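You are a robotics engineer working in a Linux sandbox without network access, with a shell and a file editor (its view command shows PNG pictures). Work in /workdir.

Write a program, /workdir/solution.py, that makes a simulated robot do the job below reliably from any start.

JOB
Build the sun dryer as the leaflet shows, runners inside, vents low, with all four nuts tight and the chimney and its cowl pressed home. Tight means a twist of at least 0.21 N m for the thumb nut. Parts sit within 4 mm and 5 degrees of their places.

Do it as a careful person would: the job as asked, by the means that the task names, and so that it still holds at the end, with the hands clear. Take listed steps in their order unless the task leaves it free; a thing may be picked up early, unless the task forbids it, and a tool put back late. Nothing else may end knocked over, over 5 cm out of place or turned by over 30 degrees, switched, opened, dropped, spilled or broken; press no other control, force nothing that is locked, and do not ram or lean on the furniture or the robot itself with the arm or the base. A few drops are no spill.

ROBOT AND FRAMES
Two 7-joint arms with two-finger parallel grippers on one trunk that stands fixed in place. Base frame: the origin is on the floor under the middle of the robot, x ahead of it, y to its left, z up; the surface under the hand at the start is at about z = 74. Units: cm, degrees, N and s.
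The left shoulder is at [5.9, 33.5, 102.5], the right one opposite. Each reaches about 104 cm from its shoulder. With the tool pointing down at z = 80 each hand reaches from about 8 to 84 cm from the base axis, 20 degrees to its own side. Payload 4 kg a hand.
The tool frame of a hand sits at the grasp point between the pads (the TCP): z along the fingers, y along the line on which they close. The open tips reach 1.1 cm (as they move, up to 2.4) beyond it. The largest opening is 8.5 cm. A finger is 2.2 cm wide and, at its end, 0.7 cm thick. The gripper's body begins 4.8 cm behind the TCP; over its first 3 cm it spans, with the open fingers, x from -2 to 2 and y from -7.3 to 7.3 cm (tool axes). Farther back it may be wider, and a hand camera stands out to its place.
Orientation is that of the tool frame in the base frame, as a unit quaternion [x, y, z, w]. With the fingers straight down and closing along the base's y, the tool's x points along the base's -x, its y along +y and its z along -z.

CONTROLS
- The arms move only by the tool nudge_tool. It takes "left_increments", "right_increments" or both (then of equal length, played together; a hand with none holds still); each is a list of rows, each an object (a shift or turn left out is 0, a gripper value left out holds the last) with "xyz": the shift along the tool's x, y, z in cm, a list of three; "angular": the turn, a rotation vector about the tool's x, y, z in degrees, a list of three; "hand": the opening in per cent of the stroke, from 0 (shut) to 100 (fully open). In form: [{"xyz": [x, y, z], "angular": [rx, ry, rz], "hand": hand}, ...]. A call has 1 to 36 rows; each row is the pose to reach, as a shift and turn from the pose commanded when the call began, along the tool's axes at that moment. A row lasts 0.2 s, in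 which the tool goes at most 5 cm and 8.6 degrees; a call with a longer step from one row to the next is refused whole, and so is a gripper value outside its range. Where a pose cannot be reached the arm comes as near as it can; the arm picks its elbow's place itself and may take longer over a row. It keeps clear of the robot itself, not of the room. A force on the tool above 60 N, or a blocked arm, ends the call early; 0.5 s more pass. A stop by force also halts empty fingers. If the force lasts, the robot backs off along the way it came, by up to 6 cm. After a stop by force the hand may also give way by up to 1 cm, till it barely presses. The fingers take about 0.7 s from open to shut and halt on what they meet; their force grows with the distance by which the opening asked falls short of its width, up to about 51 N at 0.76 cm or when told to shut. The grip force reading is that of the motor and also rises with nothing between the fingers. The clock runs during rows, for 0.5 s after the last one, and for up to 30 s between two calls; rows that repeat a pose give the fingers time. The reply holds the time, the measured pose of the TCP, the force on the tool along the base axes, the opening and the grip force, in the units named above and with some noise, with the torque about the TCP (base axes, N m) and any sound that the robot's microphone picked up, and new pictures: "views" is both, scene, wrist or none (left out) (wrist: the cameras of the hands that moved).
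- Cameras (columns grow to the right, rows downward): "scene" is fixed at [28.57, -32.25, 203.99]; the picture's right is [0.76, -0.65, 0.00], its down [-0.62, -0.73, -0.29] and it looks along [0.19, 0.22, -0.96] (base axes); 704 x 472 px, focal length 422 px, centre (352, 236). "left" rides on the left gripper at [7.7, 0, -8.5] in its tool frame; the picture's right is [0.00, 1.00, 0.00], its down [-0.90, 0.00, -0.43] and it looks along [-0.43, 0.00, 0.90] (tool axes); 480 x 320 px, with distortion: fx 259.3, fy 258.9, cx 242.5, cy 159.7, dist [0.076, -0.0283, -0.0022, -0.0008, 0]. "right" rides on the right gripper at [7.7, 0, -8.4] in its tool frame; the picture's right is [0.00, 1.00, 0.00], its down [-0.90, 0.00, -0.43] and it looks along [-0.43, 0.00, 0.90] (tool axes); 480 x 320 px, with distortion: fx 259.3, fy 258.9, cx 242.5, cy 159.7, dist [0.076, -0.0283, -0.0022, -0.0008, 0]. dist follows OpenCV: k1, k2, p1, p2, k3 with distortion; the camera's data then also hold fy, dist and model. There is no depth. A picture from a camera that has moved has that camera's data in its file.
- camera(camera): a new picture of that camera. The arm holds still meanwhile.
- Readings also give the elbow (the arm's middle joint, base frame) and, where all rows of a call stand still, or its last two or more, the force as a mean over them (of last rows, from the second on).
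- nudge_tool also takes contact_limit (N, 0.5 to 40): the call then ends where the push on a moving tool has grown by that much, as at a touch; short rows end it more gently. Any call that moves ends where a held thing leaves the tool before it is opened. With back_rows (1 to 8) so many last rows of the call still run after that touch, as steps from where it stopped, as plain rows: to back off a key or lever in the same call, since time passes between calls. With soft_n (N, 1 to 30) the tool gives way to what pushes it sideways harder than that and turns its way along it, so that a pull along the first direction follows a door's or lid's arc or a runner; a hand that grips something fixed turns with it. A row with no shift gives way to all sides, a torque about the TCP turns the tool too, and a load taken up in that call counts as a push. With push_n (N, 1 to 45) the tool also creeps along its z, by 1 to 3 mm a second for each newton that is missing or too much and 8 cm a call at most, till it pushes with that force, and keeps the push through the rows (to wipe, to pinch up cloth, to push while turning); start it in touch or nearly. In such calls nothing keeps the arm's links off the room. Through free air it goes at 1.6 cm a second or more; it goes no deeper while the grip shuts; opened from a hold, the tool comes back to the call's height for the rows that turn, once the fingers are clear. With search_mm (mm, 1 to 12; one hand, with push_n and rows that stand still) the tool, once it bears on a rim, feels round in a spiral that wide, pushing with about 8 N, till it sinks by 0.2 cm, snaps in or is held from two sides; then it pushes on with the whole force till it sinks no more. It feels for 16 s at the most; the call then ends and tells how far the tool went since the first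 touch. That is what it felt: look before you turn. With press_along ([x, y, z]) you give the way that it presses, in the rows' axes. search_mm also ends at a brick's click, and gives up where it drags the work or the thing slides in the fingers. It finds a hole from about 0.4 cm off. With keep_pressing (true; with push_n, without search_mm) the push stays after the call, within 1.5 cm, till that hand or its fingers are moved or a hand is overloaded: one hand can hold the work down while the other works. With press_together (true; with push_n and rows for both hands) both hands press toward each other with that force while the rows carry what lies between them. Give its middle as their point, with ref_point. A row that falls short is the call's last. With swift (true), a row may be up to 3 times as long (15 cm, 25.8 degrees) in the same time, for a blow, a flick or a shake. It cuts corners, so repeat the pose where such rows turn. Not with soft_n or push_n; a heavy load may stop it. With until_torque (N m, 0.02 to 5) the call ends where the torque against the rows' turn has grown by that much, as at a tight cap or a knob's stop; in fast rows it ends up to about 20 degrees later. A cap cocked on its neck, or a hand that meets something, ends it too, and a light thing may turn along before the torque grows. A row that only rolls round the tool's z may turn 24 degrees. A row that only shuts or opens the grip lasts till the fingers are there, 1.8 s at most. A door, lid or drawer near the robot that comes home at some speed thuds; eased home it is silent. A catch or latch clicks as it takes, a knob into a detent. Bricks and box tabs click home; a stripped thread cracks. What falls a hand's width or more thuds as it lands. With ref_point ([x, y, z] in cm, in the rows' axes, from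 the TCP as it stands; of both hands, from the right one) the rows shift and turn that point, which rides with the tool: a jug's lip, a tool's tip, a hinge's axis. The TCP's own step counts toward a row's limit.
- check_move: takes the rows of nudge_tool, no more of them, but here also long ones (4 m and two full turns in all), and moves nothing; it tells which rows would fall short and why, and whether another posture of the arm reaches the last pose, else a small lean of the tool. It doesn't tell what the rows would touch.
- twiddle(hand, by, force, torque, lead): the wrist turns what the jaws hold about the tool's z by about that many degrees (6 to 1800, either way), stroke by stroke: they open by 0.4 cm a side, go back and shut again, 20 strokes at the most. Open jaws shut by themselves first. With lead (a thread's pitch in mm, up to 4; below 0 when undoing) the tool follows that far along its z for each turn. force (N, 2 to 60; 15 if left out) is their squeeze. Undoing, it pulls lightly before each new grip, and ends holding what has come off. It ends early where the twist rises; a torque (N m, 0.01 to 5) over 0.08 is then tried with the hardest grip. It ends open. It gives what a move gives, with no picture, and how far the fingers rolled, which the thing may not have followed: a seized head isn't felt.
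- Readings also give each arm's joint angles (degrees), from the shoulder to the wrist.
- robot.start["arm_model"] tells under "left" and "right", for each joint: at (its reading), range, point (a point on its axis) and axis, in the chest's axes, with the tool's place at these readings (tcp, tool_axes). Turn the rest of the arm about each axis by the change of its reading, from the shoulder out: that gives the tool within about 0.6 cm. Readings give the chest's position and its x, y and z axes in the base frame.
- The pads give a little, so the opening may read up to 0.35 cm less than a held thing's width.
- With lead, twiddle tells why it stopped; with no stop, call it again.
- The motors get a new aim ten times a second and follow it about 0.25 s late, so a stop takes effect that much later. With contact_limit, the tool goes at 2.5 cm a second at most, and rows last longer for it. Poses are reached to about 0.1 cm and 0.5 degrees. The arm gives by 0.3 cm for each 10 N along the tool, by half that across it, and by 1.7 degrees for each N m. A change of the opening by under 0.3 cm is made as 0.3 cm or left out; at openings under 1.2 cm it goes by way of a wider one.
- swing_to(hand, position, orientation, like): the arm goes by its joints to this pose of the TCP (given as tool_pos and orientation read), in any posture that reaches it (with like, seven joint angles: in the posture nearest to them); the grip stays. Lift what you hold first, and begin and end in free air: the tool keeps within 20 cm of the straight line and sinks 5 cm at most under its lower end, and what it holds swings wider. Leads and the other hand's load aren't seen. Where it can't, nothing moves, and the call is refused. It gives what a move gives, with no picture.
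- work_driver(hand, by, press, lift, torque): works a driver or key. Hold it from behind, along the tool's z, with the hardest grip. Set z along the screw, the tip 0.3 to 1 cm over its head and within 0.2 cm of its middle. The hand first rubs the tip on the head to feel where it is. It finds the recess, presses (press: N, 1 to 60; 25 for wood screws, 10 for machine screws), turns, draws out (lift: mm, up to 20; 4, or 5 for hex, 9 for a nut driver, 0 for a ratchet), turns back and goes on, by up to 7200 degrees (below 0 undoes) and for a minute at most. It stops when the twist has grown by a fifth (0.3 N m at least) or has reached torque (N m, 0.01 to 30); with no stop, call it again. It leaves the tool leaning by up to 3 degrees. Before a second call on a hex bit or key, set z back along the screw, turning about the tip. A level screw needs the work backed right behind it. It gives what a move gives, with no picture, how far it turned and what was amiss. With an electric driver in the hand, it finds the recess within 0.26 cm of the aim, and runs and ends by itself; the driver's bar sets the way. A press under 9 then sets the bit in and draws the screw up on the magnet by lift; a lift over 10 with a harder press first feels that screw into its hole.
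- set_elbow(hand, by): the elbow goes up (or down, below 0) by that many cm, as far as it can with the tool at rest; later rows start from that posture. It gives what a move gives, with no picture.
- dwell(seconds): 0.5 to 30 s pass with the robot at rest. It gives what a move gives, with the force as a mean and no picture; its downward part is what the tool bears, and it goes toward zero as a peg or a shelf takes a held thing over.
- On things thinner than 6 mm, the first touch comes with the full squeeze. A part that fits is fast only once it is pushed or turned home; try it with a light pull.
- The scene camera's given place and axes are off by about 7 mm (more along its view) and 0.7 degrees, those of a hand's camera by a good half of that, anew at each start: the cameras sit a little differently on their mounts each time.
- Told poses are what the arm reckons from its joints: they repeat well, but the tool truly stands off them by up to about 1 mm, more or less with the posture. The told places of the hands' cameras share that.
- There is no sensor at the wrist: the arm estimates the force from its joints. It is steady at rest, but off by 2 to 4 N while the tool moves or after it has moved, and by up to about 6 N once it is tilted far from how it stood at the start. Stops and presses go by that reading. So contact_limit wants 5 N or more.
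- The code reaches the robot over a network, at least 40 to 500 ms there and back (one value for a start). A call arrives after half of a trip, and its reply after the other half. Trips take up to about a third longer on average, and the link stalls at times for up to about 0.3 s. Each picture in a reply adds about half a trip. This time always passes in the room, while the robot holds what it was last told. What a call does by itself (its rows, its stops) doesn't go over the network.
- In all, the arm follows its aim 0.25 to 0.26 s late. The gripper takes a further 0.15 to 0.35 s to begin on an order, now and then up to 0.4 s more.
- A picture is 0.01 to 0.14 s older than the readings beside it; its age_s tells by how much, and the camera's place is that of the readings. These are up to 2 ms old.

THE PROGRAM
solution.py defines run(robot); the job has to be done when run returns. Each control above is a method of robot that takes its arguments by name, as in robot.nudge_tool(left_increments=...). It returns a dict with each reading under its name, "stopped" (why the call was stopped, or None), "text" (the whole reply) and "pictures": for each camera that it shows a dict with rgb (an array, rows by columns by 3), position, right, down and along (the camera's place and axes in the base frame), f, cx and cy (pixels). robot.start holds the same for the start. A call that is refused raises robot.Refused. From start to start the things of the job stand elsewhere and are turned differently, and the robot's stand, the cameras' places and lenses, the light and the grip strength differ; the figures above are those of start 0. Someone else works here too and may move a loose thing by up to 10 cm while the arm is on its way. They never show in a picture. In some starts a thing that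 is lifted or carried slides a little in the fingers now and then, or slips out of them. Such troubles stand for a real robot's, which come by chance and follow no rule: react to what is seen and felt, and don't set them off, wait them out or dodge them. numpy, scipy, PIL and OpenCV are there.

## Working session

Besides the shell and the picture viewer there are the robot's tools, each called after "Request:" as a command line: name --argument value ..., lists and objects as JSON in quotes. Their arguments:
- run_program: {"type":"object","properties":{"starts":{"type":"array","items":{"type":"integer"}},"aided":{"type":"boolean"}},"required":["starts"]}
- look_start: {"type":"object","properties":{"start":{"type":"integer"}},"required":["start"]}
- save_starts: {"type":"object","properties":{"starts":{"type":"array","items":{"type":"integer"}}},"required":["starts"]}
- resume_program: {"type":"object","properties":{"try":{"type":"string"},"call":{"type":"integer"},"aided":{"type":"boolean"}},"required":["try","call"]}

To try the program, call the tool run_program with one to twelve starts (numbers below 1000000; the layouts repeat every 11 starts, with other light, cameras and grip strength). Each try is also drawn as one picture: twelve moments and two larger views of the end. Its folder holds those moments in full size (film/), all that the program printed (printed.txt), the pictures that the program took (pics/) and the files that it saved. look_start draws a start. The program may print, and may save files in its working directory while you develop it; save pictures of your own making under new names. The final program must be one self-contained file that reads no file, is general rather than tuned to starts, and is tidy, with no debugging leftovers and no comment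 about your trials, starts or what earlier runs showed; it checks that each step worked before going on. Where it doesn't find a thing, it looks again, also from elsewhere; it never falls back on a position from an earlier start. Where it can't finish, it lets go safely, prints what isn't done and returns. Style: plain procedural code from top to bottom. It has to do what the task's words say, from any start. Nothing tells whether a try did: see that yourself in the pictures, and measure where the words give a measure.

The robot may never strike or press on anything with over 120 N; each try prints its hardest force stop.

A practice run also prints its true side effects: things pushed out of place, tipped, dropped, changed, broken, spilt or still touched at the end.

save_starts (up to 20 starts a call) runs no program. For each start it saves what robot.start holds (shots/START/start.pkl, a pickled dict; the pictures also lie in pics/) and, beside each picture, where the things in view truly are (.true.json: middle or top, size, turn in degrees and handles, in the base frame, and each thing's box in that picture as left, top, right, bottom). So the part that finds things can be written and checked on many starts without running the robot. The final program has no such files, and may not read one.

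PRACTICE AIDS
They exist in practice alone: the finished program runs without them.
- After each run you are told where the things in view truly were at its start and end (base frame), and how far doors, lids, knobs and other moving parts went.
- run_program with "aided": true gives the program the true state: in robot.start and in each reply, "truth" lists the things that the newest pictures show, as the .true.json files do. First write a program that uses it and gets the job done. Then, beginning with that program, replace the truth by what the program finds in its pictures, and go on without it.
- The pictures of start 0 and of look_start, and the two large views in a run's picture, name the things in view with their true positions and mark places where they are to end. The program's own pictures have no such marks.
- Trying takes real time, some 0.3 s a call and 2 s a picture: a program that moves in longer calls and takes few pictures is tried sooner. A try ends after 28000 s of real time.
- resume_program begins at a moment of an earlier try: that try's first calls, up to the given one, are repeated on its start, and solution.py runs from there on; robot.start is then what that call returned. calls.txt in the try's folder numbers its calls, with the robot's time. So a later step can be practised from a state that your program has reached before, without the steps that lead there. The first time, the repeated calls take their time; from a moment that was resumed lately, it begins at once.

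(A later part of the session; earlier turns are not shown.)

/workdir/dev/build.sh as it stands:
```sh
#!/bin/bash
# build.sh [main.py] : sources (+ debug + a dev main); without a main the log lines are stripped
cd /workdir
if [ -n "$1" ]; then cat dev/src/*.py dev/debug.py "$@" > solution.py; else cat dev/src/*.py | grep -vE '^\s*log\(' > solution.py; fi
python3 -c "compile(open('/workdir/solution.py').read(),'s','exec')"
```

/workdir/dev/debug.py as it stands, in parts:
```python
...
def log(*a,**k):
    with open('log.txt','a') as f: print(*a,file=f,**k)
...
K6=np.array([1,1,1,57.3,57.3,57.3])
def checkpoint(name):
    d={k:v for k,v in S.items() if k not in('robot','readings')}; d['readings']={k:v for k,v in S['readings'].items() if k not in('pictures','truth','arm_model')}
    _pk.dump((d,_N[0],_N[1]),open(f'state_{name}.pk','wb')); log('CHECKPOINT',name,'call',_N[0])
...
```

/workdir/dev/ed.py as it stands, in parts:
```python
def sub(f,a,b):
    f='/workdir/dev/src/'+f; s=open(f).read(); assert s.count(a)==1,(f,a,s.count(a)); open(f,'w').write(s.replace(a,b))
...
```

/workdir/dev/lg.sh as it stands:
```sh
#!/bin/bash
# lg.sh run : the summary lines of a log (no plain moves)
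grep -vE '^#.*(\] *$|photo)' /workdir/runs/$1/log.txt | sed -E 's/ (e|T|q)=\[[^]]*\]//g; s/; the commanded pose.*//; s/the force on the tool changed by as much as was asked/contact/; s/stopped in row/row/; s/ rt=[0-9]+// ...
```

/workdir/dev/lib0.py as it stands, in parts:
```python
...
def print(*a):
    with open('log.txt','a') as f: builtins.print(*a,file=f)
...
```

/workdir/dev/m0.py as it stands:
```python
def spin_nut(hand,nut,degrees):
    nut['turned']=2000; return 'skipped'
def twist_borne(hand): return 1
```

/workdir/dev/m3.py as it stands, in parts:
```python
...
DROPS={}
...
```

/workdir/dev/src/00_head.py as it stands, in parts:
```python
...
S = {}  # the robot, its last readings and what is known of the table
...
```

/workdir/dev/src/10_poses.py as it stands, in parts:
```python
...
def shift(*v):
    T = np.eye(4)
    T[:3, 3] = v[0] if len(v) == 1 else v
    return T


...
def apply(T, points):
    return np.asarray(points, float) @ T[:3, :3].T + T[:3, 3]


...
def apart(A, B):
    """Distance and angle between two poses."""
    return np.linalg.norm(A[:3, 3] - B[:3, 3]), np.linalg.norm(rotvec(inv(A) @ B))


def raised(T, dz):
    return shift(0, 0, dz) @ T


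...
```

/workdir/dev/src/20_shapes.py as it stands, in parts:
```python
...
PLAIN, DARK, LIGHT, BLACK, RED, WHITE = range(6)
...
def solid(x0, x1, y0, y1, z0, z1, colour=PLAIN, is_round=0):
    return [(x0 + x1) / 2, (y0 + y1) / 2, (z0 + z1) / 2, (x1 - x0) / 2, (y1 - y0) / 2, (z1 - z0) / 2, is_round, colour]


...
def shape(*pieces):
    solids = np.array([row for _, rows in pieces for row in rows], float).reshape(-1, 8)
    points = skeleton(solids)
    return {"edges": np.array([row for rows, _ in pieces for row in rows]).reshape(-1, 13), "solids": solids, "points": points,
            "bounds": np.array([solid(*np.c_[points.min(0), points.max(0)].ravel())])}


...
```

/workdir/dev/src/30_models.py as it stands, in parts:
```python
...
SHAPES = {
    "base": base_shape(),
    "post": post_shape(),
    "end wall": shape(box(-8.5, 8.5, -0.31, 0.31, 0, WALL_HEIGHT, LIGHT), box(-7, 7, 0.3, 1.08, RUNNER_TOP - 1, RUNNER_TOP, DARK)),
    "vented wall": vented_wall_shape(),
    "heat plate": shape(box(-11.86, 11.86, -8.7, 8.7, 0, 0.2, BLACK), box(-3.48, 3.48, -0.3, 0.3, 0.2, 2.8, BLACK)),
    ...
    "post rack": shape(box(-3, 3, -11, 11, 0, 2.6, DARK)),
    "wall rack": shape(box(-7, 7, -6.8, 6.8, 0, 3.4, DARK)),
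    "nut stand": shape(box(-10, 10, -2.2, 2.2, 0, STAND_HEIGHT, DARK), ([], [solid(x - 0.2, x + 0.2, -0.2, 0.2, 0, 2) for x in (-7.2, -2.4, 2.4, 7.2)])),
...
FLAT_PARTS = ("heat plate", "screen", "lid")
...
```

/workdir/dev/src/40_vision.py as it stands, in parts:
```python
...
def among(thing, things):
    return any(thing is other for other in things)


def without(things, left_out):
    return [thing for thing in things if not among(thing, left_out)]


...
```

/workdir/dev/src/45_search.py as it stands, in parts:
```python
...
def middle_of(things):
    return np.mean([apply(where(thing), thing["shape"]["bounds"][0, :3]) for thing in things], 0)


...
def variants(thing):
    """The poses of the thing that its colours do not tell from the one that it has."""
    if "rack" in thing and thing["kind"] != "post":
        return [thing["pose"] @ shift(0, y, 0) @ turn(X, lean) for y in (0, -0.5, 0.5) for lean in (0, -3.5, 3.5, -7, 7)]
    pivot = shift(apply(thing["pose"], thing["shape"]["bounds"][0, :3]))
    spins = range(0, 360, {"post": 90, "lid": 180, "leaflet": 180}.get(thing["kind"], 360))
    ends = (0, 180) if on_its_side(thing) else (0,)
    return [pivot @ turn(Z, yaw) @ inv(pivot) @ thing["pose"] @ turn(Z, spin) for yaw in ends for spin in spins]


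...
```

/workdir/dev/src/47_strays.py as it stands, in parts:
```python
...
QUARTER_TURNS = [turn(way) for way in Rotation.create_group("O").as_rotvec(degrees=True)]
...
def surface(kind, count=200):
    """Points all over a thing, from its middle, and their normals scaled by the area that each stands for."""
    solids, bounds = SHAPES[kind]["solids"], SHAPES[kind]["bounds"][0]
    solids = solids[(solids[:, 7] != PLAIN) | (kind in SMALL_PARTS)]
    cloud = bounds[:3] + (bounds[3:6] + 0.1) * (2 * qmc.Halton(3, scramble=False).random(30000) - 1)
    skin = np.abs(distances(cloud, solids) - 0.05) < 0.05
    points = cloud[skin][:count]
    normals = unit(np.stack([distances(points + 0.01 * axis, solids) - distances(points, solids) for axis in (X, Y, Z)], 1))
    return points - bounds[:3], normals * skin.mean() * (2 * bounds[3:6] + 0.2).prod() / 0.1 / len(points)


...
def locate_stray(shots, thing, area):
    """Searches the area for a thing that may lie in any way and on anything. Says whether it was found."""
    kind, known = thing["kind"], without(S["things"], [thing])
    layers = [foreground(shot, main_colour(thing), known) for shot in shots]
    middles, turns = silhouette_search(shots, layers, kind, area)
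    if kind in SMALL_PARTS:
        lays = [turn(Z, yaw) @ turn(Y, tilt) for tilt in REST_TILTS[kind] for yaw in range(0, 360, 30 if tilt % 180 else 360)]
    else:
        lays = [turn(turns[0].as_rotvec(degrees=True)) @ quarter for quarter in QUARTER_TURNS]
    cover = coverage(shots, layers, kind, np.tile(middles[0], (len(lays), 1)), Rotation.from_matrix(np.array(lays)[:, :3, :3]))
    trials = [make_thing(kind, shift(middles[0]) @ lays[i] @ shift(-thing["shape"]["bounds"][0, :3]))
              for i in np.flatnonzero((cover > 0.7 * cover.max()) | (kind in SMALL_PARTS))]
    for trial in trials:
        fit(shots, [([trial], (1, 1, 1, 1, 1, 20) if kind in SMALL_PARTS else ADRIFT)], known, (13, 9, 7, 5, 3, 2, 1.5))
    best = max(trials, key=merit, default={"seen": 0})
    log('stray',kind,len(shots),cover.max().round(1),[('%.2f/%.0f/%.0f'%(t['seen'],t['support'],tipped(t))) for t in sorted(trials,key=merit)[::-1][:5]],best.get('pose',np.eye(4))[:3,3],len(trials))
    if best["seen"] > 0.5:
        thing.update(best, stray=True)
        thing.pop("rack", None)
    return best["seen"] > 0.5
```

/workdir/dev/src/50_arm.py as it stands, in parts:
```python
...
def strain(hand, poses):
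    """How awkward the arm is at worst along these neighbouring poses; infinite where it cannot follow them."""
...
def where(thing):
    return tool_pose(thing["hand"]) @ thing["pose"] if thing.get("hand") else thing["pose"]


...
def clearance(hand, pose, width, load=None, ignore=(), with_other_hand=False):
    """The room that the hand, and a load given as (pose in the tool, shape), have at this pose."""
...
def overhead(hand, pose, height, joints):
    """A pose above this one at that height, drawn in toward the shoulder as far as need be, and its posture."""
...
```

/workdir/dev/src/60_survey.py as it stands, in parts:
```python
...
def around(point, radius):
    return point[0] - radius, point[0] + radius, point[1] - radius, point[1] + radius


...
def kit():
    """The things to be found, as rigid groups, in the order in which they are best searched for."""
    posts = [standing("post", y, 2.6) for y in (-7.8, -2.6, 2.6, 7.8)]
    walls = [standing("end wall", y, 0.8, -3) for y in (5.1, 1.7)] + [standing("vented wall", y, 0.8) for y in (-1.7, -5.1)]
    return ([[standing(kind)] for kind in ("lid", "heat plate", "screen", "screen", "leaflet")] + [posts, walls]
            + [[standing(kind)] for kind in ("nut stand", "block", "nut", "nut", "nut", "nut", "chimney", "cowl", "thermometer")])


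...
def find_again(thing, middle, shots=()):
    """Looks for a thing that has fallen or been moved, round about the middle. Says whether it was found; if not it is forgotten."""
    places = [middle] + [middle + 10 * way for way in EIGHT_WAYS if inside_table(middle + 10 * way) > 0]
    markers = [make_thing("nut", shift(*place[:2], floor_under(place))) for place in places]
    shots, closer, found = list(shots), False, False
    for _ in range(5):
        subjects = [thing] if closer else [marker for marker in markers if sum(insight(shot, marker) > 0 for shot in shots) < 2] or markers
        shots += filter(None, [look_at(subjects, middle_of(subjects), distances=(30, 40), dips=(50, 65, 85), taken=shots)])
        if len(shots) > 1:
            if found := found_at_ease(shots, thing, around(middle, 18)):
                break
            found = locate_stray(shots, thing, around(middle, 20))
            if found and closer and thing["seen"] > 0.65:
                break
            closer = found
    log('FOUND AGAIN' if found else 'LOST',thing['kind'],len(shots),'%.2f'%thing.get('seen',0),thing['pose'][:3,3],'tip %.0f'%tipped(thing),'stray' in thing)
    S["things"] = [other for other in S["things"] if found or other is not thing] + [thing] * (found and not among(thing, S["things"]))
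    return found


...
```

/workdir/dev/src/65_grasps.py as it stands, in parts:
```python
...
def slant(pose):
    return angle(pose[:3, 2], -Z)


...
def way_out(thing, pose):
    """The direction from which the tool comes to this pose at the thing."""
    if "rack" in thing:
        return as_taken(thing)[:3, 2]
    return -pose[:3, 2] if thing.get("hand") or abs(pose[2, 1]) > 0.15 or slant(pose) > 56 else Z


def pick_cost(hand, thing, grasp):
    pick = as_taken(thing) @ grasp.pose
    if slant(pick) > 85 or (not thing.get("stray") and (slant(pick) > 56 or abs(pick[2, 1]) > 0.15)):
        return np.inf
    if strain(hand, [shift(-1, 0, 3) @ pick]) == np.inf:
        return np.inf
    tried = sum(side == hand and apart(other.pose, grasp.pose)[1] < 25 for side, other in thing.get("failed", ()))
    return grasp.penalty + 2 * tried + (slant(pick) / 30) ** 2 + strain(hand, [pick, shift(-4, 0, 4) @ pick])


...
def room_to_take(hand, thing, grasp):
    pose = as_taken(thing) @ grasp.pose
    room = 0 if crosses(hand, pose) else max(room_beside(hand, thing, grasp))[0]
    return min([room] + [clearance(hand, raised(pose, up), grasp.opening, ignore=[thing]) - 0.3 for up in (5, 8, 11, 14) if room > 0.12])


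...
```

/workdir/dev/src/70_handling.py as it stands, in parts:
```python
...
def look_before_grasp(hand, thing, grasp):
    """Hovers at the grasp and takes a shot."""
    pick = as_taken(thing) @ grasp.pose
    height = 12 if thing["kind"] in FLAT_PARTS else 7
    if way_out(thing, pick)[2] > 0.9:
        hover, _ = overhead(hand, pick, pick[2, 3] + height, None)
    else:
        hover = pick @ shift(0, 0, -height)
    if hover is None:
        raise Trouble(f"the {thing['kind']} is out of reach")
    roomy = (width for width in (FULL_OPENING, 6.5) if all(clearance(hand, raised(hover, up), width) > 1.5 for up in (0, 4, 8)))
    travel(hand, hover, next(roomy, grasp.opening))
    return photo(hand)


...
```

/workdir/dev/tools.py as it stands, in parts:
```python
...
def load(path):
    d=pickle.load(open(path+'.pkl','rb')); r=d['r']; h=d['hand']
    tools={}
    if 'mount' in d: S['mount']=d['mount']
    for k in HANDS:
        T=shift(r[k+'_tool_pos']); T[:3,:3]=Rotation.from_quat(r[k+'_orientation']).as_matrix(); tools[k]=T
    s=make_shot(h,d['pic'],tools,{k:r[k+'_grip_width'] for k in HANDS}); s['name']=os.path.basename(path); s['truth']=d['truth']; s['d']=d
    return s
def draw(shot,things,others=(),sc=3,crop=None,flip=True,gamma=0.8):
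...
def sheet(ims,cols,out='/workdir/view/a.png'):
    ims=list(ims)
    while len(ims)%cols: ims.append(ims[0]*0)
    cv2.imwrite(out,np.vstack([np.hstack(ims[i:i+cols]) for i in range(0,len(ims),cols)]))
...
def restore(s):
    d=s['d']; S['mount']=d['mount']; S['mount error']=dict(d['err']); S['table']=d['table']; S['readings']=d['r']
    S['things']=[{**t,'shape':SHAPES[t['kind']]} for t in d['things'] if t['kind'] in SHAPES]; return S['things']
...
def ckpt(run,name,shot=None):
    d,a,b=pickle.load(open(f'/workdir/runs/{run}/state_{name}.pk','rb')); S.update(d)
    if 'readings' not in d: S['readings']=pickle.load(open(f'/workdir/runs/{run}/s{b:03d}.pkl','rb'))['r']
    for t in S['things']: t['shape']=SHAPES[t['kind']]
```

```bash
cd /workdir && dev/lg.sh 022_start19 200 | sed -n '/pre-grasp vented wall 0.72/,/STEP DONE vented/p' | cut -c1-170; dev/lg.sh 022_start20 200 | grep -B5 -A5 'did not go in' | cut -c1-170; dev/lg.sh 022_start17 200 | tail -6 | cut -c1-170; grep photo runs/022_start17/log.txt | tail -9 | tr '\n' ' '; cat dev/show.py | head -20
```

```text
pre-grasp vented wall 0.72 39.0 [ 0. -0.19 -0.01 -6.5 -0. 0.01]
second look 0.86 187.0 [-0.07 1.05 0.01 -3.83 -0.05 0.29]
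in hand 2 0.65 222.0 [ 0.19 0.01 0.18 0.07 -0.04 0.1 ] host 0.92 all 0.75 [-0.1 -0.09 -0.03 0.01 -0. -0.02]
peek 0.83 [-0.04 -0. -0.15 0.08 3.43 -0.01]
lowered True [ 0.65 -0. 10.3 0.18 -4.15 0.05]
TROUBLE the vented wall did not go in
in hand 2 0.81 161.0 [-0.26 0. 0.16 0.04 0.66 -0.05] host 0.72 all 0.79 [-0.04 0.08 -0.01 0. 0.01 -0.07]
peek 0.94 [-0. 0.01 0.06 -0.12 2.08 0.03]
lowered True [ 0.21 0.03 9.75 0.24 -1.86 0.13]
TROUBLE the vented wall did not go in
#200 t=384.5 look_at/travel/travel l nudge n=5 p=[20.2, -6.82, 100.27] F=[-1.2, 0.6, -0.6] w=8.52 left hand out of reach, approached as far as the arm can: row 5 (row 5: 
in hand 2 0.89 208.0 [-0.02 -0. 0.01 -0.05 0.19 -0.12] host 0.66 all 0.75 [ 0.02 -0.05 0.01 0.02 0. -0.04]
peek 0.95 [ 0.05 0. -0.02 -0.04 -0.23 0.01]
lowered False [-0.08 -0.05 -0.01 -0.23 -0.09 -0.14]
placed 0.92 46.0 [ 0. -0.03 0.13 0.15 0.03 0.04]
STEP DONE vented wall
PLAN end wall transfer right 0.5 slant 5 (0.6, 2.1, 0.75, 0.0)
pre-grasp end wall 0.96 104.0 [ 0.03 0.06 0. 0.43 -0.44 0.04]
in hand 2 0.91 188.0 [-0.3 0. 0.66 -0.08 -0.3 -0.07] host 0.83 all 0.84 [-0.11 -0.04 0. 0.02 -0. 0.06]
#138 t=297.1 advance/install/lower r nudge n=10 p=[46.06, -32.49, 98.25] F=[-0.4, -0.5, 0.1] w=0.59 row 8 (right hand): contact
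lowered row 8 (right hand): contact
TROUBLE the end wall did not go in
in hand 2 0.82 203.0 [ 0.24 0. -0.04 0.08 0.77 -0.02] host 0.97 all 0.83 [ 0.1 0.07 0.03 0.02 0.02 -0.09]
peek 0.86 [-0.09 -0. -0.02 -0.05 0.67 0. ]
lowered False [-0.08 0.03 -0.07 0.32 0.01 0.02]
placed 0.69 80.0 [-0. 0.06 0.05 0.16 0.02 0.09]
STEP DONE end wall
--
pre-grasp lid 0.89 393.0 [-0.14 0.02 -0. -0.03 0.03 -0.06]
in hand 2 0.96 594.0 [-0.1 -0.02 0.1 -0.06 0.16 -0.07] host 0.77 all 0.82 [ 0. -0.02 -0.01 -0.02 -0.01 -0. ]
peek 0.96 [-0.01 0.02 0.49 0.08 -0.11 0.02]
#258 t=524.1 advance/install/lower r nudge n=3 p=[45.31, -19.36, 91.88] F=[-0.3, 0.0, -1.5] w=1.61 row 3 (right hand): contact
lowered False [0.02 0.04 0.47 0.09 0.07 0.19]
TROUBLE the lid did not go in
in hand 2 0.94 645.0 [-0.01 0.02 0.48 0.17 -0.06 -0.02] host 0.93 all 0.89 [ 0.01 -0.09 -0.02 0.02 -0. 0.13]
peek 0.94 [-0.07 -0.01 0.03 -0.02 -0.15 0.17]
lowered False [-0.03 0. 0.02 -0.1 0.01 0.08]
placed 0.81 222.0 [-0.1 -0.02 0.01 0.13 0.01 -0. ]
STEP DONE lid
stray thermometer 3 6.9 ['0.52/16/47', '0.47/16/90', '0.49/15/0', '0.45/11/47', '0.44/9/90'] [53.04 0.85 74.44] 26
stray thermometer 4 5.4 ['0.48/18/47', '0.45/13/90', '0.44/13/47', '0.42/5/47', '0.41/1/0'] [52.72 3.11 74.57] 26
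stray thermometer 5 4.3 ['0.45/14/47', '0.44/14/47', '0.43/8/90', '0.42/8/90', '0.40/1/46'] [52.71 3.12 74.58] 26
stray thermometer 6 3.9 ['0.42/8/47', '0.41/7/90', '0.39/-5/1', '0.37/-5/90', '0.40/-8/90'] [52.71 3.11 74.58] 26
stray thermometer 7 3.5 ['0.46/23/47', '0.43/17/0', '0.45/14/90', '0.41/6/47', '0.40/6/47'] [54.22 0.41 74.06] 26
LOST thermometer 7 0.39 [53.04 0.85 74.44] tip 47 True
#422 photo left s109 #424 photo right s110 #429 photo right s111 #431 photo right s112 #433 photo right s113 #436 photo right s114 #438 photo right s115 #440 photo right s116 #442 photo right s117 exec(open('/workdir/dev/tools.py').read())
# show.py cols scale run:n[:kind,kind] ...
ims=[]
for a in sys.argv[3:]:
    run,n,*k=a.split(':'); s=load(f'/workdir/runs/{run}/s{int(n):03d}'); th=restore(s); k=k[0].split(',') if k else []
    ims.append(draw(s,[t for t in th if t['kind'] in k or ('h' in k and t.get('hand'))],th,sc=float(sys.argv[2])))
sheet(ims,int(sys.argv[1]))
```

```bash
cd /workdir && python3 dev/show.py 3 1.25 $(for n in 109 110 111 112 113 114; do echo 022_start17:$n:thermometer,nut\ stand | tr ' ' '_'; done | sed 's/,nut_stand//')
```

```text
(no output)
```

View /workdir/view/a.png

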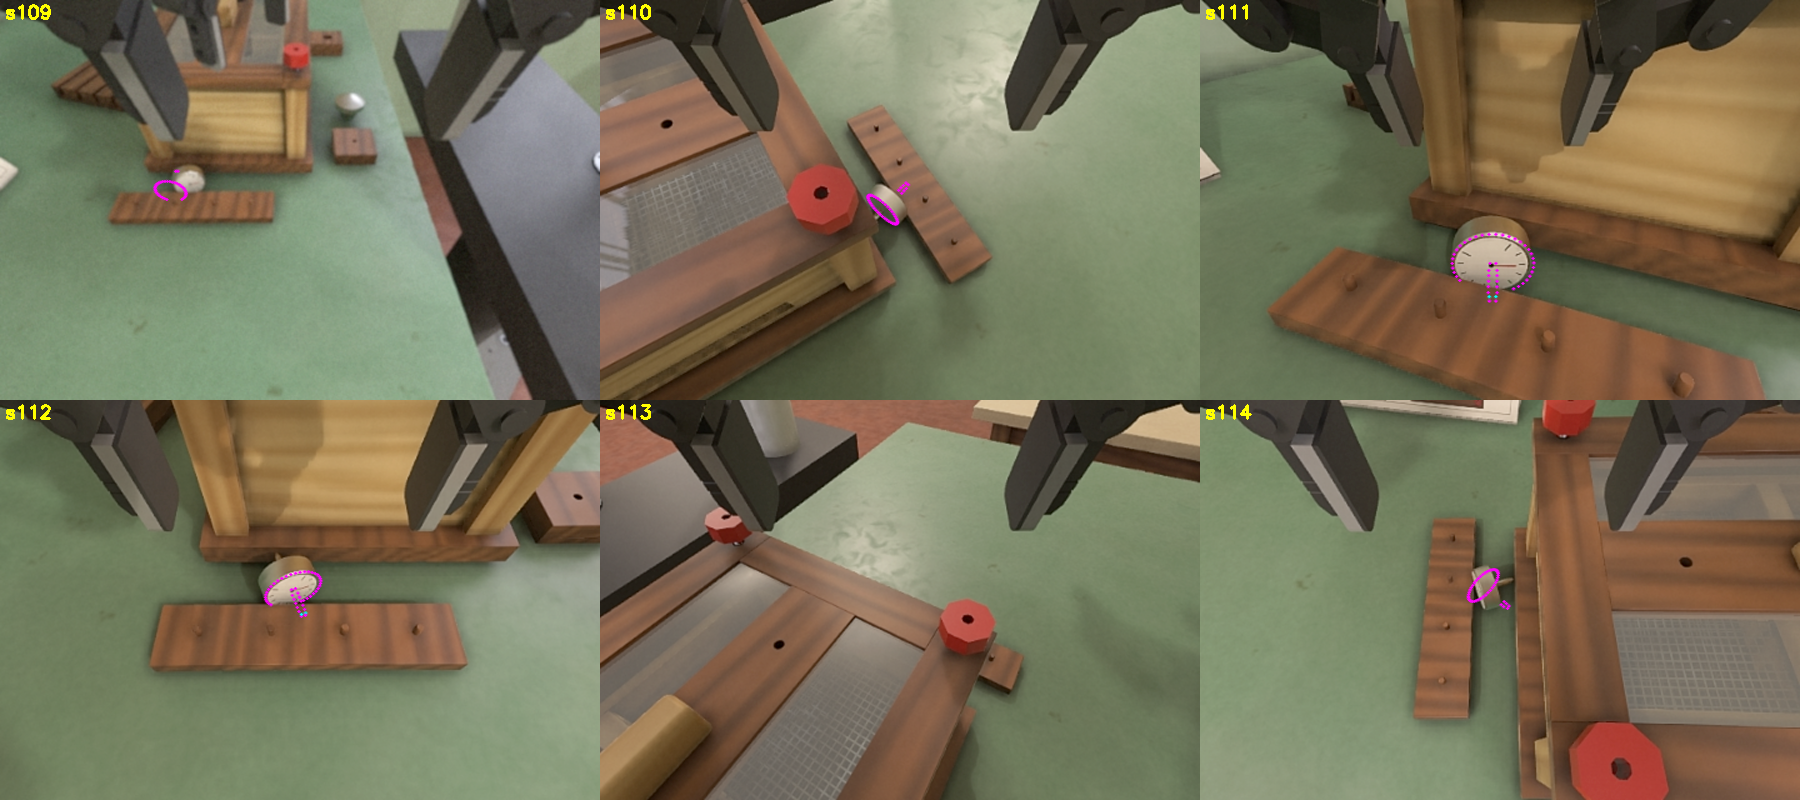

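```bash
cd /workdir && cat > dev/e1.py <<'EOF'
exec(open('/workdir/dev/ed.py').read())
sub('20_shapes.py','''            "bounds": np.array([solid(*np.c_[points.min(0), points.max(0)].ravel())])}''','''            "bounds": np.array([solid(*np.c_[points.min(0), points.max(0)].ravel())]),
            "middle": np.average(solids[:, :3], 0, solids[:, 3:6].prod(1))}''')
sub('30_models.py','-6.8, 6.8, 0, 3.4, DARK','-6.8, 6.8, 0, 2.6, DARK')
sub('45_search.py','apply(where(thing), thing["shape"]["bounds"][0, :3]) for thing in things','apply(where(thing), thing["shape"]["middle"]) for thing in things')
sub('45_search.py','''shift(apply(thing["pose"], thing["shape"]["bounds"][0, :3]))''','''shift(middle_of([thing]))''')
sub('47_strays.py','return points - bounds[:3], normals','return points - SHAPES[kind]["middle"], normals')
sub('47_strays.py','shift(-thing["shape"]["bounds"][0, :3]))','shift(-thing["shape"]["middle"]))')
sub('47_strays.py','''@ quarter for quarter in QUARTER_TURNS]
''','''@ quarter for quarter in QUARTER_TURNS]
        lays = [lay for lay in lays if kind not in FLAT_PARTS or lay[2, 2] > 0]
''')
sub('60_survey.py','''    shots, closer, found = list(shots), False, False''','''    shots, before, closer, found = list(shots), thing["pose"], False, False''')
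sub('60_survey.py','''    S["things"] = [other for other in S["things"] if found or other is not thing] + [thing] * (found and not among(thing, S["things"]))
    return found''','''    if apart(before, thing["pose"])[0] > 1:
        thing["failed"] = []
    if not found:
        S["things"] = without(S["things"], [thing])
    elif not among(thing, S["things"]):
        S["things"].append(thing)
    return found''')
sub('65_grasps.py','''    tried = sum(side == hand and apart(other.pose, grasp.pose)[1] < 25 for side, other in thing.get("failed", ()))
    return grasp.penalty + 2 * tried + (slant(pick) / 30) ** 2 + strain(hand, [pick, shift(-4, 0, 4) @ pick])''','''    tried = sum(side == hand and apart(other.pose, grasp.pose)[1] < 25 for side, other in thing.get("failed", ()))
    approach = strain(hand, [pick, shift(-4, 0, 4) @ pick, pick, backed_off(thing, pick)])
    return grasp.penalty + 2 * tried ** 2 + (slant(pick) / 30) ** 2 + approach''') if 0 else None
sub('65_grasps.py','''    if strain(hand, [shift(-1, 0, 3) @ pick]) == np.inf:''','''    if strain(hand, [shift(3 * way_out(thing, pick) - X) @ pick]) == np.inf:''')
sub('65_grasps.py','grasp.penalty + 2 * tried +','grasp.penalty + 2 * tried ** 2 +')
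sub('65_grasps.py','''    return min([room] + [clearance(hand, raised(pose, up), grasp.opening, ignore=[thing]) - 0.3 for up in (5, 8, 11, 14) if room > 0.12])''',
'''    above = [shift(2 * way_out(thing, pose) + up * Z) @ pose for up in (3, 6, 9, 12) if room > 0.12]
    return min([room] + [clearance(hand, place, grasp.opening, ignore=[thing]) - 0.3 for place in above])''')
sub('70_handling.py','''    height = 12 if thing["kind"] in FLAT_PARTS else 7
    if way_out(thing, pick)[2] > 0.9:
        hover, _ = overhead(hand, pick, pick[2, 3] + height, None)
    else:
        hover = pick @ shift(0, 0, -height)
''','''    behind = shift(3.4 * way_out(thing, pick)) @ pick
    hover, _ = overhead(hand, behind, behind[2, 3] + (8.6 if thing["kind"] in FLAT_PARTS else 3.6), None)
''')
EOF
python3 dev/e1.py; sed -i "s/^def checkpoint(name):/def checkpoint(name):\n    for t in S['things']: t.pop('failed',None)/" dev/debug.py
cat > dev/t.py <<'EOF'
exec(open('/workdir/dev/tools.py').read())
import time
ims=[]
import re
L=open('/workdir/runs/022_start16/log.txt').read(); i=L.index('stray heat plate 3'); n0=int(re.findall(r'photo \w+ s(\d+)',L[:i])[-1])
for run,ns,kind,c in(('022_start17',(108,109),'thermometer',(50,3)),('022_start17',(108,109,110),'thermometer',(50,3)),('022_start17',(108,109,110,111),'thermometer',(50,3)),('022_start17',(112,113,114),'thermometer',(50,3)),('022_start16',(n0-2,n0-1,n0),'heat plate',(71,31)),('021_start17',(28,29,30),'post',(46,-14)),('020_start16',(46,47,48),'vented wall',(78,-19)),('021_start20',(114,115,116),'thermometer',(27,-14)),('021_start21',(89,90,91),'chimney',(41,-44))):
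    ckpt(run,'0'); shots=[load(f'/workdir/runs/{run}/s{n:03d}') for n in ns]; th=restore(shots[0])
    t=min([t for t in th if t['kind']==kind and not t.get('placed')],key=lambda t:np.linalg.norm(t['pose'][:2,3]-c))
    t0=time.time(); ok=locate_stray(shots,t,around(c,18)); print(ok,'%.1fs'%(time.time()-t0))
    s=shots[-1]; ims.append(draw(s,[t],th,sc=2,crop=(400,300)))
sheet(ims,5)
EOF
cd dev; python3 t.py
```

```text
stray thermometer 2 2.0 ['0.78/43/90', '0.69/28/90', '0.62/30/90', '0.60/31/0', '0.66/22/90'] [55.516  0.278 76.123] 26
True 1.8s
stray thermometer 3 1.6 ['0.70/58/90', '0.69/56/90', '0.65/47/89', '0.66/43/90', '0.59/40/90'] [55.26   0.341 76.06 ] 26
True 2.4s
stray thermometer 4 6.0 ['0.76/87/90', '0.73/81/89', '0.64/54/90', '0.51/29/0', '0.51/27/89'] [55.198  0.306 76.106] 26
True 3.2s
stray thermometer 3 1.8 ['0.90/74/90', '0.89/72/90', '0.62/32/90', '0.55/16/47', '0.49/12/47'] [55.308  0.327 75.962] 26
True 2.2s
stray heat plate 3 337.1 ['0.65/237/1', '0.65/237/1', '0.07/-271/6', '0.07/-271/6'] [73.303 35.923 73.893] 4
True 2.1s
stray post 3 3.8 ['0.64/43/92', '0.58/34/91', '0.60/33/90', '0.41/-0/88'] [ 46.098 -22.828  77.367] 4
True 2.1s
stray vented wall 3 254.3 ['0.88/524/90', '0.87/520/90', '0.60/238/90', '0.60/238/90'] [ 79.286 -16.448  76.904] 4
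True 2.2s
stray thermometer 3 3.0 ['0.93/149/180', '0.40/6/0', '0.38/2/47', '0.37/-1/47', '0.41/-4/47'] [23.63  -9.883 77.301] 26
True 2.2s
stray chimney 3 30.2 ['0.88/219/92', '0.88/219/92', '0.59/51/91', '0.55/42/91', '0.19/-114/0'] [ 43.481 -54.502  75.863] 14
True 2.1s
```

View /workdir/view/a.png

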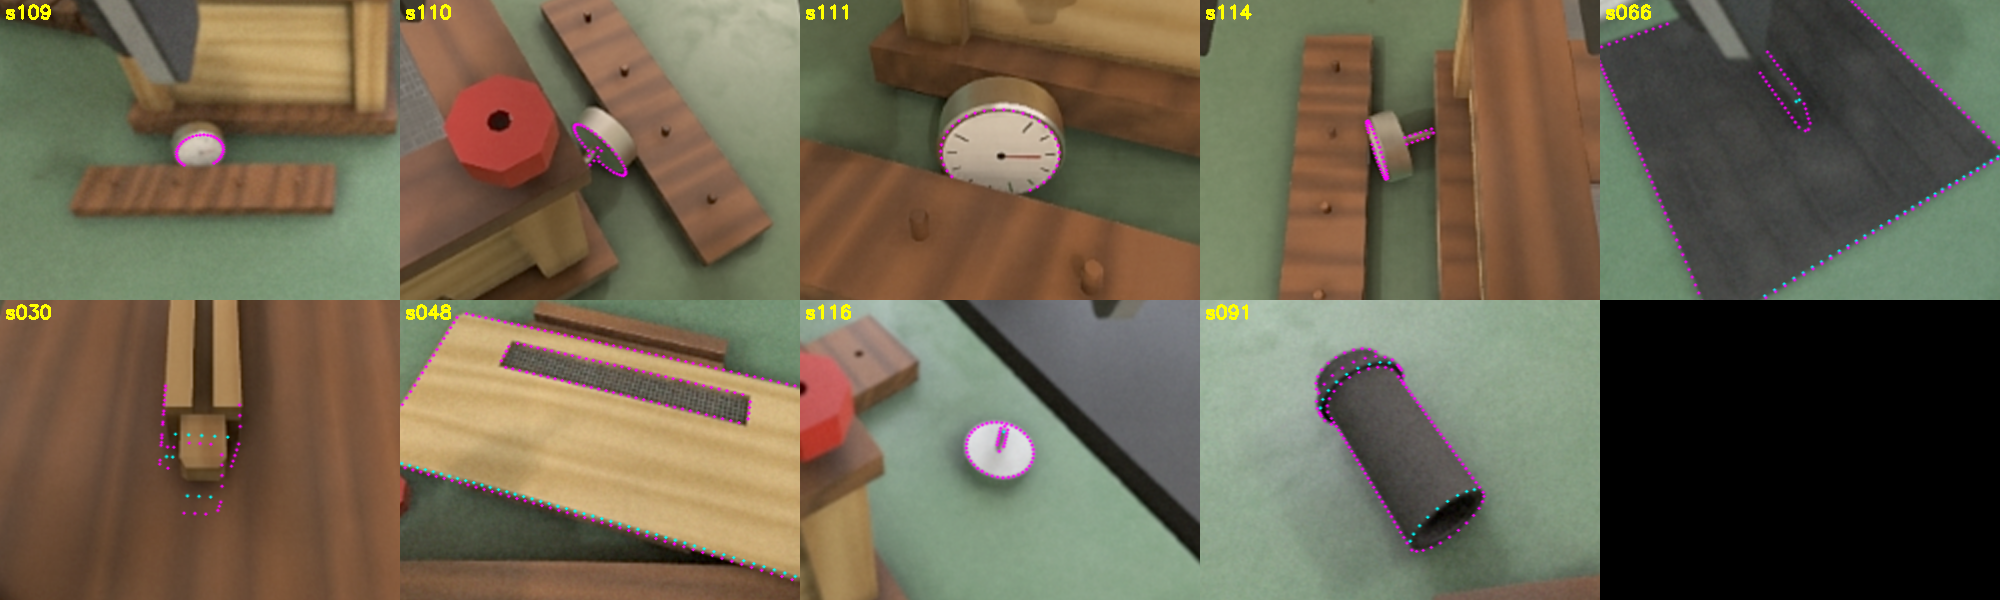

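```bash
cd /workdir && cat > dev/d.py <<'EOF'
DROPS.update({5:{'screen':0.6,'nut':0.6,'cowl':0.5},6:{'post':0.4,'lid':0.6,'thermometer':0.5},1:{'vented wall':0.3,'heat plate':0.7,'chimney':0.8},2:{'end wall':0.7,'vented wall':0.6}})
EOF
dev/build.sh dev/m0.py dev/m3.py dev/d.py
```

```text
(no output)
```

Request:
run_program --starts '[30,31,27,28,23,24]' --aided true

```text
start 30: the program ran to its end; ended at 980 s after 435 calls; force stops 0; side effects: none; picture: runs/023_start30/film.png
truly, at the start (base frame, cm): dryer base middle [50.9, -6.4, 75.2], turned -87.0 degrees; corner post middle [45.6, -28.5, 82.4], turned -88.0 degrees; corner post middle [50.8, -28.3, 82.4], turned -88.0 degrees; corner post middle [56.0, -28.1, 82.4], turned -88.0 degrees; corner post middle [61.2, -28.0, 82.4], turned -88.0 degrees; end wall middle [67.1, -8.0, 80.3], turned 90.0 degrees; vented wall middle [74.5, -8.1, 80.3], turned -90.0 degrees; end wall middle [70.5, -8.1, 80.3], turned 90.0 degrees; vented wall middle [77.9, -8.1, 80.3], turned -90.0 degrees; heat plate middle [63.3, 47.3, 75.4], turned 88.0 degrees; drying screen middle [36.7, -49.5, 75.4], turned -81.0 degrees; drying screen middle [64.5, -53.4, 75.4], turned -49.0 degrees; glazed lid middle [38.3, 41.3, 75.9], turned -86.0 degrees; thermometer middle [33.1, 7.1, 75.2], turned 97.0 degrees; thumb nut middle [32.5, 10.8, 74.8], turned -112.0 degrees; thumb nut middle [78.7, 17.0, 74.8], turned 74.0 degrees
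truly, at the end (base frame, cm): dryer base middle [50.9, -6.4, 75.2], turned -87.0 degrees; corner post middle [41.0, 6.3, 82.2], turned -87.0 degrees; corner post middle [42.4, -20.1, 82.2], turned 3.0 degrees; corner post middle [60.8, -19.2, 82.2], turned 93.0 degrees; corner post middle [59.4, 7.2, 82.2], turned -178.0 degrees; end wall middle [51.5, -19.2, 81.9], turned 3.0 degrees; vented wall middle [60.0, -6.0, 81.9], turned -87.0 degrees; end wall middle [50.2, 6.4, 81.9], turned -177.0 degrees; vented wall middle [41.6, -6.9, 81.9], turned -87.0 degrees; heat plate middle [50.8, -6.4, 77.8], turned 93.0 degrees; drying screen middle [50.9, -6.3, 82.2], turned -87.0 degrees; drying screen middle [50.9, -6.3, 85.0], turned 93.0 degrees; glazed lid middle [50.9, -6.4, 89.3], turned -87.0 degrees; thermometer middle [50.5, 1.4, 88.3], turned -98.0 degrees; thumb nut middle [60.8, -19.2, 90.0], turned 70.0 degrees; thumb nut middle [42.4, -20.1, 90.0], turned 26.0 degrees
the fingers closed to 0.0 cm on the heat plate
the heat plate was not where it had been
The sun dryer is built.

start 31: the program ran to its end; ended at 1004 s after 449 calls; force stops 0; side effects: none; picture: runs/023_start31/film.png
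truly, at the start (base frame, cm): dryer base middle [45.1, -19.5, 75.2], turned -88.0 degrees; corner post middle [35.4, -43.1, 82.4], turned -94.0 degrees; corner post middle [40.6, -43.5, 82.4], turned -94.0 degrees; corner post middle [45.8, -43.8, 82.4], turned -94.0 degrees; corner post middle [51.0, -44.2, 82.4], turned -94.0 degrees; end wall middle [63.7, -27.1, 80.3], turned 85.0 degrees; vented wall middle [71.2, -27.9, 80.3], turned -95.0 degrees; end wall middle [67.1, -27.5, 80.3], turned 85.0 degrees; vented wall middle [74.5, -28.2, 80.3], turned -95.0 degrees; heat plate middle [59.9, 23.5, 75.4], turned 104.0 degrees; drying screen middle [28.7, -64.4, 75.4], turned -95.0 degrees; drying screen middle [49.4, -73.0, 75.4], turned 95.0 degrees; glazed lid middle [32.2, 24.4, 75.9], turned -84.0 degrees; thermometer middle [26.8, -16.4, 75.2], turned 29.0 degrees; thumb nut middle [32.8, 3.3, 74.8], turned -117.0 degrees; thumb nut middle [62.0, -0.4, 74.8], turned 146.0 degrees
truly, at the end (base frame, cm): dryer base middle [45.2, -19.5, 75.2], turned -88.0 degrees; corner post middle [54.9, -32.3, 82.2], turned 92.0 degrees; corner post middle [36.5, -33.0, 82.2], turned 3.0 degrees; corner post middle [35.4, -6.6, 82.2], turned -88.0 degrees; end wall middle [44.7, -6.6, 81.9], turned -178.0 degrees; end wall middle [45.7, -32.3, 81.9], turned 2.0 degrees; vented wall middle [36.0, -19.9, 81.9], turned -88.0 degrees; heat plate middle [45.2, -19.6, 77.8], turned 92.0 degrees; drying screen middle [45.3, -19.4, 85.0], turned -88.0 degrees; drying screen middle [45.2, -19.4, 82.2], turned 92.0 degrees; glazed lid middle [45.2, -19.5, 89.3], turned -88.0 degrees; thermometer middle [44.9, -11.7, 88.3], turned -6.0 degrees; thumb nut middle [35.4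, -6.6, 90.0], turned -155.0 degrees; thumb nut middle [53.8, -5.9, 90.0], turned 160.0 degrees; thumb nut middle [54.9, -32.4, 90.0], turned -65.0 degrees; thumb nut middle [36.5, -33.0, 90.0], turned -19.0 degrees
the end wall did not go in
the vented wall did not go in
the fingers closed to 0.0 cm on the screen
the screen was not where it had been
the chimney has left the fingers
The sun dryer is built.

start 27: the program ran to its end; ended at 572 s after 277 calls; force stops 0; side effects: none; picture: runs/023_start27/film.png
truly, at the start (base frame, cm): dryer base middle [55.0, -13.4, 75.2], turned -91.0 degrees; corner post middle [58.8, -38.3, 82.4], turned -86.0 degrees; corner post middle [64.0, -37.9, 82.4], turned -86.0 degrees; corner post middle [69.2, -37.5, 82.4], turned -86.0 degrees; corner post middle [74.4, -37.1, 82.4], turned -86.0 degrees; end wall middle [70.5, -15.0, 80.3], turned 94.0 degrees; vented wall middle [77.9, -14.5, 80.3], turned -86.0 degrees; end wall middle [73.9, -14.8, 80.3], turned 94.0 degrees; vented wall middle [81.3, -14.3, 80.3], turned -86.0 degrees; heat plate middle [70.9, 30.9, 75.4], turned 155.0 degrees; drying screen middle [44.5, -60.2, 75.4], turned 83.0 degrees; drying screen middle [72.8, -56.5, 75.4], turned 154.0 degrees; glazed lid middle [43.0, 31.7, 75.9], turned -90.0 degrees; thermometer middle [36.6, -14.7, 75.7], turned 96.0 degrees; thumb nut middle [54.5, 9.7, 76.0], turned -165.0 degrees; thumb nut middle [76.2, 12.3, 74.8], turned 175.0 degrees
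truly, at the end (base frame, cm): dryer base middle [55.0, -13.4, 75.2], turned -91.0 degrees; corner post middle [46.0, -0.1, 82.2], turned -91.0 degrees; corner post middle [64.4, -0.4, 82.2], turned 179.0 degrees; corner post middle [45.6, -26.5, 82.2], turned -1.0 degrees; corner post middle [64.0, -26.7, 82.2], turned 90.0 degrees; end wall middle [54.9, -26.2, 81.9], turned -1.0 degrees; vented wall middle [45.9, -13.3, 81.9], turned -91.0 degrees; end wall middle [55.2, -0.7, 81.9], turned 179.0 degrees; vented wall middle [64.2, -13.5, 81.9], turned -91.0 degrees; heat plate middle [55.0, -13.5, 77.8], turned 89.0 degrees; drying screen middle [54.9, -13.5, 82.2], turned 89.0 degrees; drying screen middle [68.1, -29.1, 83.4], turned -145.0 degrees; glazed lid middle [43.0, 31.7, 75.9], turned -90.0 degrees; thermometer middle [36.6, -14.7, 75.7], turned 96.0 degrees; thumb nut middle [54.5, 9.7, 76.0], turned -165.0 degrees; thumb nut middle [76.2, 12.3, 74.8], turned 175.0 degrees
the right hand cannot get out of the way
dev drop
there is no way to take the screen to its place
there is no way to take the screen to its place
there is no way to take the screen to its place
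there is no way to take the screen to its place
there is no way to take the screen to its place
there is no way to take the screen to its place
Not built in: screen, lid, nut, nut, nut, nut, chimney, thermometer, cowl

start 28: the program ran to its end; ended at 924 s after 450 calls; force stops 0; side effects: none; picture: runs/023_start28/film.png
truly, at the start (base frame, cm): dryer base middle [49.2, -15.4, 75.2], turned -90.0 degrees; corner post middle [33.5, -37.8, 82.4], turned -90.0 degrees; corner post middle [38.7, -37.9, 82.4], turned -90.0 degrees; corner post middle [43.9, -37.9, 82.4], turned -90.0 degrees; corner post middle [49.1, -38.0, 82.4], turned -90.0 degrees; end wall middle [66.7, -21.5, 80.3], turned 73.0 degrees; vented wall middle [73.8, -23.7, 80.3], turned -107.0 degrees; end wall middle [69.9, -22.5, 80.3], turned 73.0 degrees; vented wall middle [77.0, -24.7, 80.3], turned -107.0 degrees; heat plate middle [65.5, 31.9, 75.4], turned -94.0 degrees; drying screen middle [33.8, -58.1, 75.4], turned -94.0 degrees; drying screen middle [72.5, -54.3, 75.4], turned -57.0 degrees; glazed lid middle [39.0, 35.8, 75.9], turned 79.0 degrees; thermometer middle [37.4, 11.1, 75.7], turned -104.0 degrees; thumb nut middle [28.0, 8.2, 74.8], turned 133.0 degrees; thumb nut middle [71.0, 3.0, 74.8], turned -65.0 degrees
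truly, at the end (base frame, cm): dryer base middle [49.2, -15.4, 75.2], turned -90.0 degrees; corner post middle [58.5, -2.2, 82.2], turned 180.0 degrees; corner post middle [40.1, -2.2, 82.2], turned -90.0 degrees; corner post middle [39.9, -28.6, 82.2], turned 0.0 degrees; end wall middle [49.2, -28.2, 81.9], turned 0.0 degrees; vented wall middle [58.4, -15.5, 81.9], turned -90.0 degrees; end wall middle [49.2, -2.6, 81.9], turned 180.0 degrees; vented wall middle [40.0, -15.4, 81.9], turned -90.0 degrees; heat plate middle [49.3, -15.4, 77.8], turned -90.0 degrees; drying screen middle [49.3, -15.4, 82.2], turned -90.0 degrees; drying screen middle [49.3, -15.3, 85.0], turned -90.0 degrees; glazed lid middle [49.2, -15.4, 89.3], turned -90.0 degrees; thermometer middle [49.2, -7.7, 88.3], turned -103.0 degrees; thumb nut middle [58.4, -28.7, 90.0], turned 68.0 degrees; thumb nut middle [58.6, -2.2, 90.0], turned -68.0 degrees; thumb nut middle [40.0, -2.2, 90.0], turned 68.0 degrees
dev drop
the vented wall did not go in
the nut does not sit right
the nut did not go in
The sun dryer is built.

start 23: the program ran to its end; ended at 1439 s after 645 calls; force stops 0; side effects: none; picture: runs/023_start23/film.png
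truly, at the start (base frame, cm): dryer base middle [51.4, -8.6, 75.2], turned -89.0 degrees; corner post middle [51.9, -29.0, 82.4], turned -90.0 degrees; corner post middle [57.1, -29.0, 82.4], turned -90.0 degrees; corner post middle [62.3, -29.0, 82.4], turned -90.0 degrees; corner post middle [67.5, -29.0, 82.4], turned -90.0 degrees; end wall middle [68.1, -8.4, 80.3], turned 90.0 degrees; vented wall middle [75.5, -8.4, 80.3], turned -90.0 degrees; end wall middle [71.5, -8.4, 80.3], turned 90.0 degrees; vented wall middle [78.9, -8.4, 80.3], turned -90.0 degrees; heat plate middle [65.3, 30.4, 75.4], turned -177.0 degrees; drying screen middle [38.5, -50.2, 75.4], turned -86.0 degrees; drying screen middle [63.9, -53.6, 75.4], turned 110.0 degrees; glazed lid middle [38.6, 35.1, 75.9], turned -86.0 degrees; thermometer middle [32.0, -10.5, 75.7], turned -163.0 degrees; thumb nut middle [24.9, 13.3, 74.8], turned -122.0 degrees; thumb nut middle [45.6, 14.3, 74.8], turned 140.0 degrees
truly, at the end (base frame, cm): dryer base middle [51.4, -8.6, 75.2], turned -89.0 degrees; corner post middle [41.9, 4.4, 82.2], turned -89.0 degrees; corner post middle [42.5, -22.0, 82.2], turned 1.0 degrees; corner post middle [60.9, -21.6, 82.2], turned 91.0 degrees; end wall middle [51.6, -21.4, 81.9], turned 1.0 degrees; vented wall middle [60.6, -8.3, 81.9], turned -89.0 degrees; end wall middle [51.1, 4.2, 81.9], turned -179.0 degrees; vented wall middle [42.2, -8.8, 81.9], turned -89.0 degrees; heat plate middle [51.5, -8.7, 77.8], turned 91.0 degrees; drying screen middle [51.4, -8.6, 82.2], turned -89.0 degrees; drying screen middle [51.5, -8.6, 85.0], turned 91.0 degrees; glazed lid middle [51.4, -8.6, 89.3], turned -89.0 degrees; thermometer middle [32.0, -10.5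, 75.7], turned -163.0 degrees; thumb nut middle [41.9, 4.4, 90.0], turned -156.0 degrees; thumb nut middle [60.9, -21.5, 90.0], turned 113.0 degrees; thumb nut middle [42.5, -22.0, 90.0], turned -21.0 degrees
the end wall did not go in
dev drop
the fingers closed to 0.0 cm on the vented wall
the vented wall was not where it had been
dev drop
no chimney is to be found
no chimney is to be found
no chimney is to be found
no chimney is to be found
the chimney was not where it had been
no chimney is to be found
Not built in: chimney, thermometer, cowl

start 24: the program ran to its end; ended at 389 s after 167 calls; force stops 0; side effects: none; picture: runs/023_start24/film.png
truly, at the start (base frame, cm): dryer base middle [50.0, -15.0, 75.2], turned -90.0 degrees; corner post middle [45.1, -36.3, 82.4], turned -99.0 degrees; corner post middle [50.2, -37.1, 82.4], turned -99.0 degrees; corner post middle [55.3, -37.9, 82.4], turned -99.0 degrees; corner post middle [60.5, -38.8, 82.4], turned -99.0 degrees; end wall middle [67.4, -24.2, 80.3], turned 95.0 degrees; vented wall middle [74.8, -23.5, 80.3], turned -85.0 degrees; end wall middle [70.8, -23.9, 80.3], turned 95.0 degrees; vented wall middle [78.2, -23.2, 80.3], turned -85.0 degrees; heat plate middle [66.6, 34.8, 75.4], turned -116.0 degrees; drying screen middle [33.6, -66.8, 75.4], turned 96.0 degrees; drying screen middle [63.4, -62.1, 75.4], turned 15.0 degrees; glazed lid middle [38.3, 36.6, 75.9], turned -98.0 degrees; thermometer middle [27.6, -21.2, 75.7], turned -5.0 degrees; thumb nut middle [41.9, 13.9, 74.8], turned -74.0 degrees; thumb nut middle [76.2, 2.4, 74.8], turned 134.0 degrees
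truly, at the end (base frame, cm): dryer base middle [50.0, -15.0, 75.2], turned -90.0 degrees; corner post middle [40.8, -1.8, 82.2], turned -90.0 degrees; corner post middle [59.2, -28.2, 82.2], turned 90.0 degrees; corner post middle [59.2, -1.8, 82.2], turned 180.0 degrees; corner post middle [40.8, -28.2, 82.2], turned 0.0 degrees; end wall middle [50.1, -2.1, 81.9], turned 180.0 degrees; vented wall middle [74.7, -23.5, 80.3], turned -85.0 degrees; end wall middle [55.1, -19.4, 77.0], turned 23.0 degrees; vented wall middle [78.1, -23.2, 80.3], turned -85.0 degrees; heat plate middle [66.6, 34.8, 75.4], turned -116.0 degrees; drying screen middle [33.6, -66.8, 75.4], turned 96.0 degrees; drying screen middle [63.4, -62.1, 75.4], turned 15.0 degrees; glazed lid middle [38.3, 36.6, 75.9], turned -98.0 degrees; thermometer middle [27.6, -21.2, 75.7], turned -5.0 degrees; thumb nut middle [41.9, 13.9, 74.8], turned -74.0 degrees; thumb nut middle [76.2, 2.4, 74.8], turned 134.0 degrees
dev drop
there is no way to take the end wall to its place
there is no way to take the end wall to its place
there is no way to take the end wall to its place
there is no way to take the end wall to its place
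there is no way to take the end wall to its place
there is no way to take the end wall to its place
there is no way to take the end wall to its place
Not built in: end wall, vented wall, vented wall, heat plate, screen, screen, lid, nut, nut, nut, nut, chimney, thermometer, cowl
```

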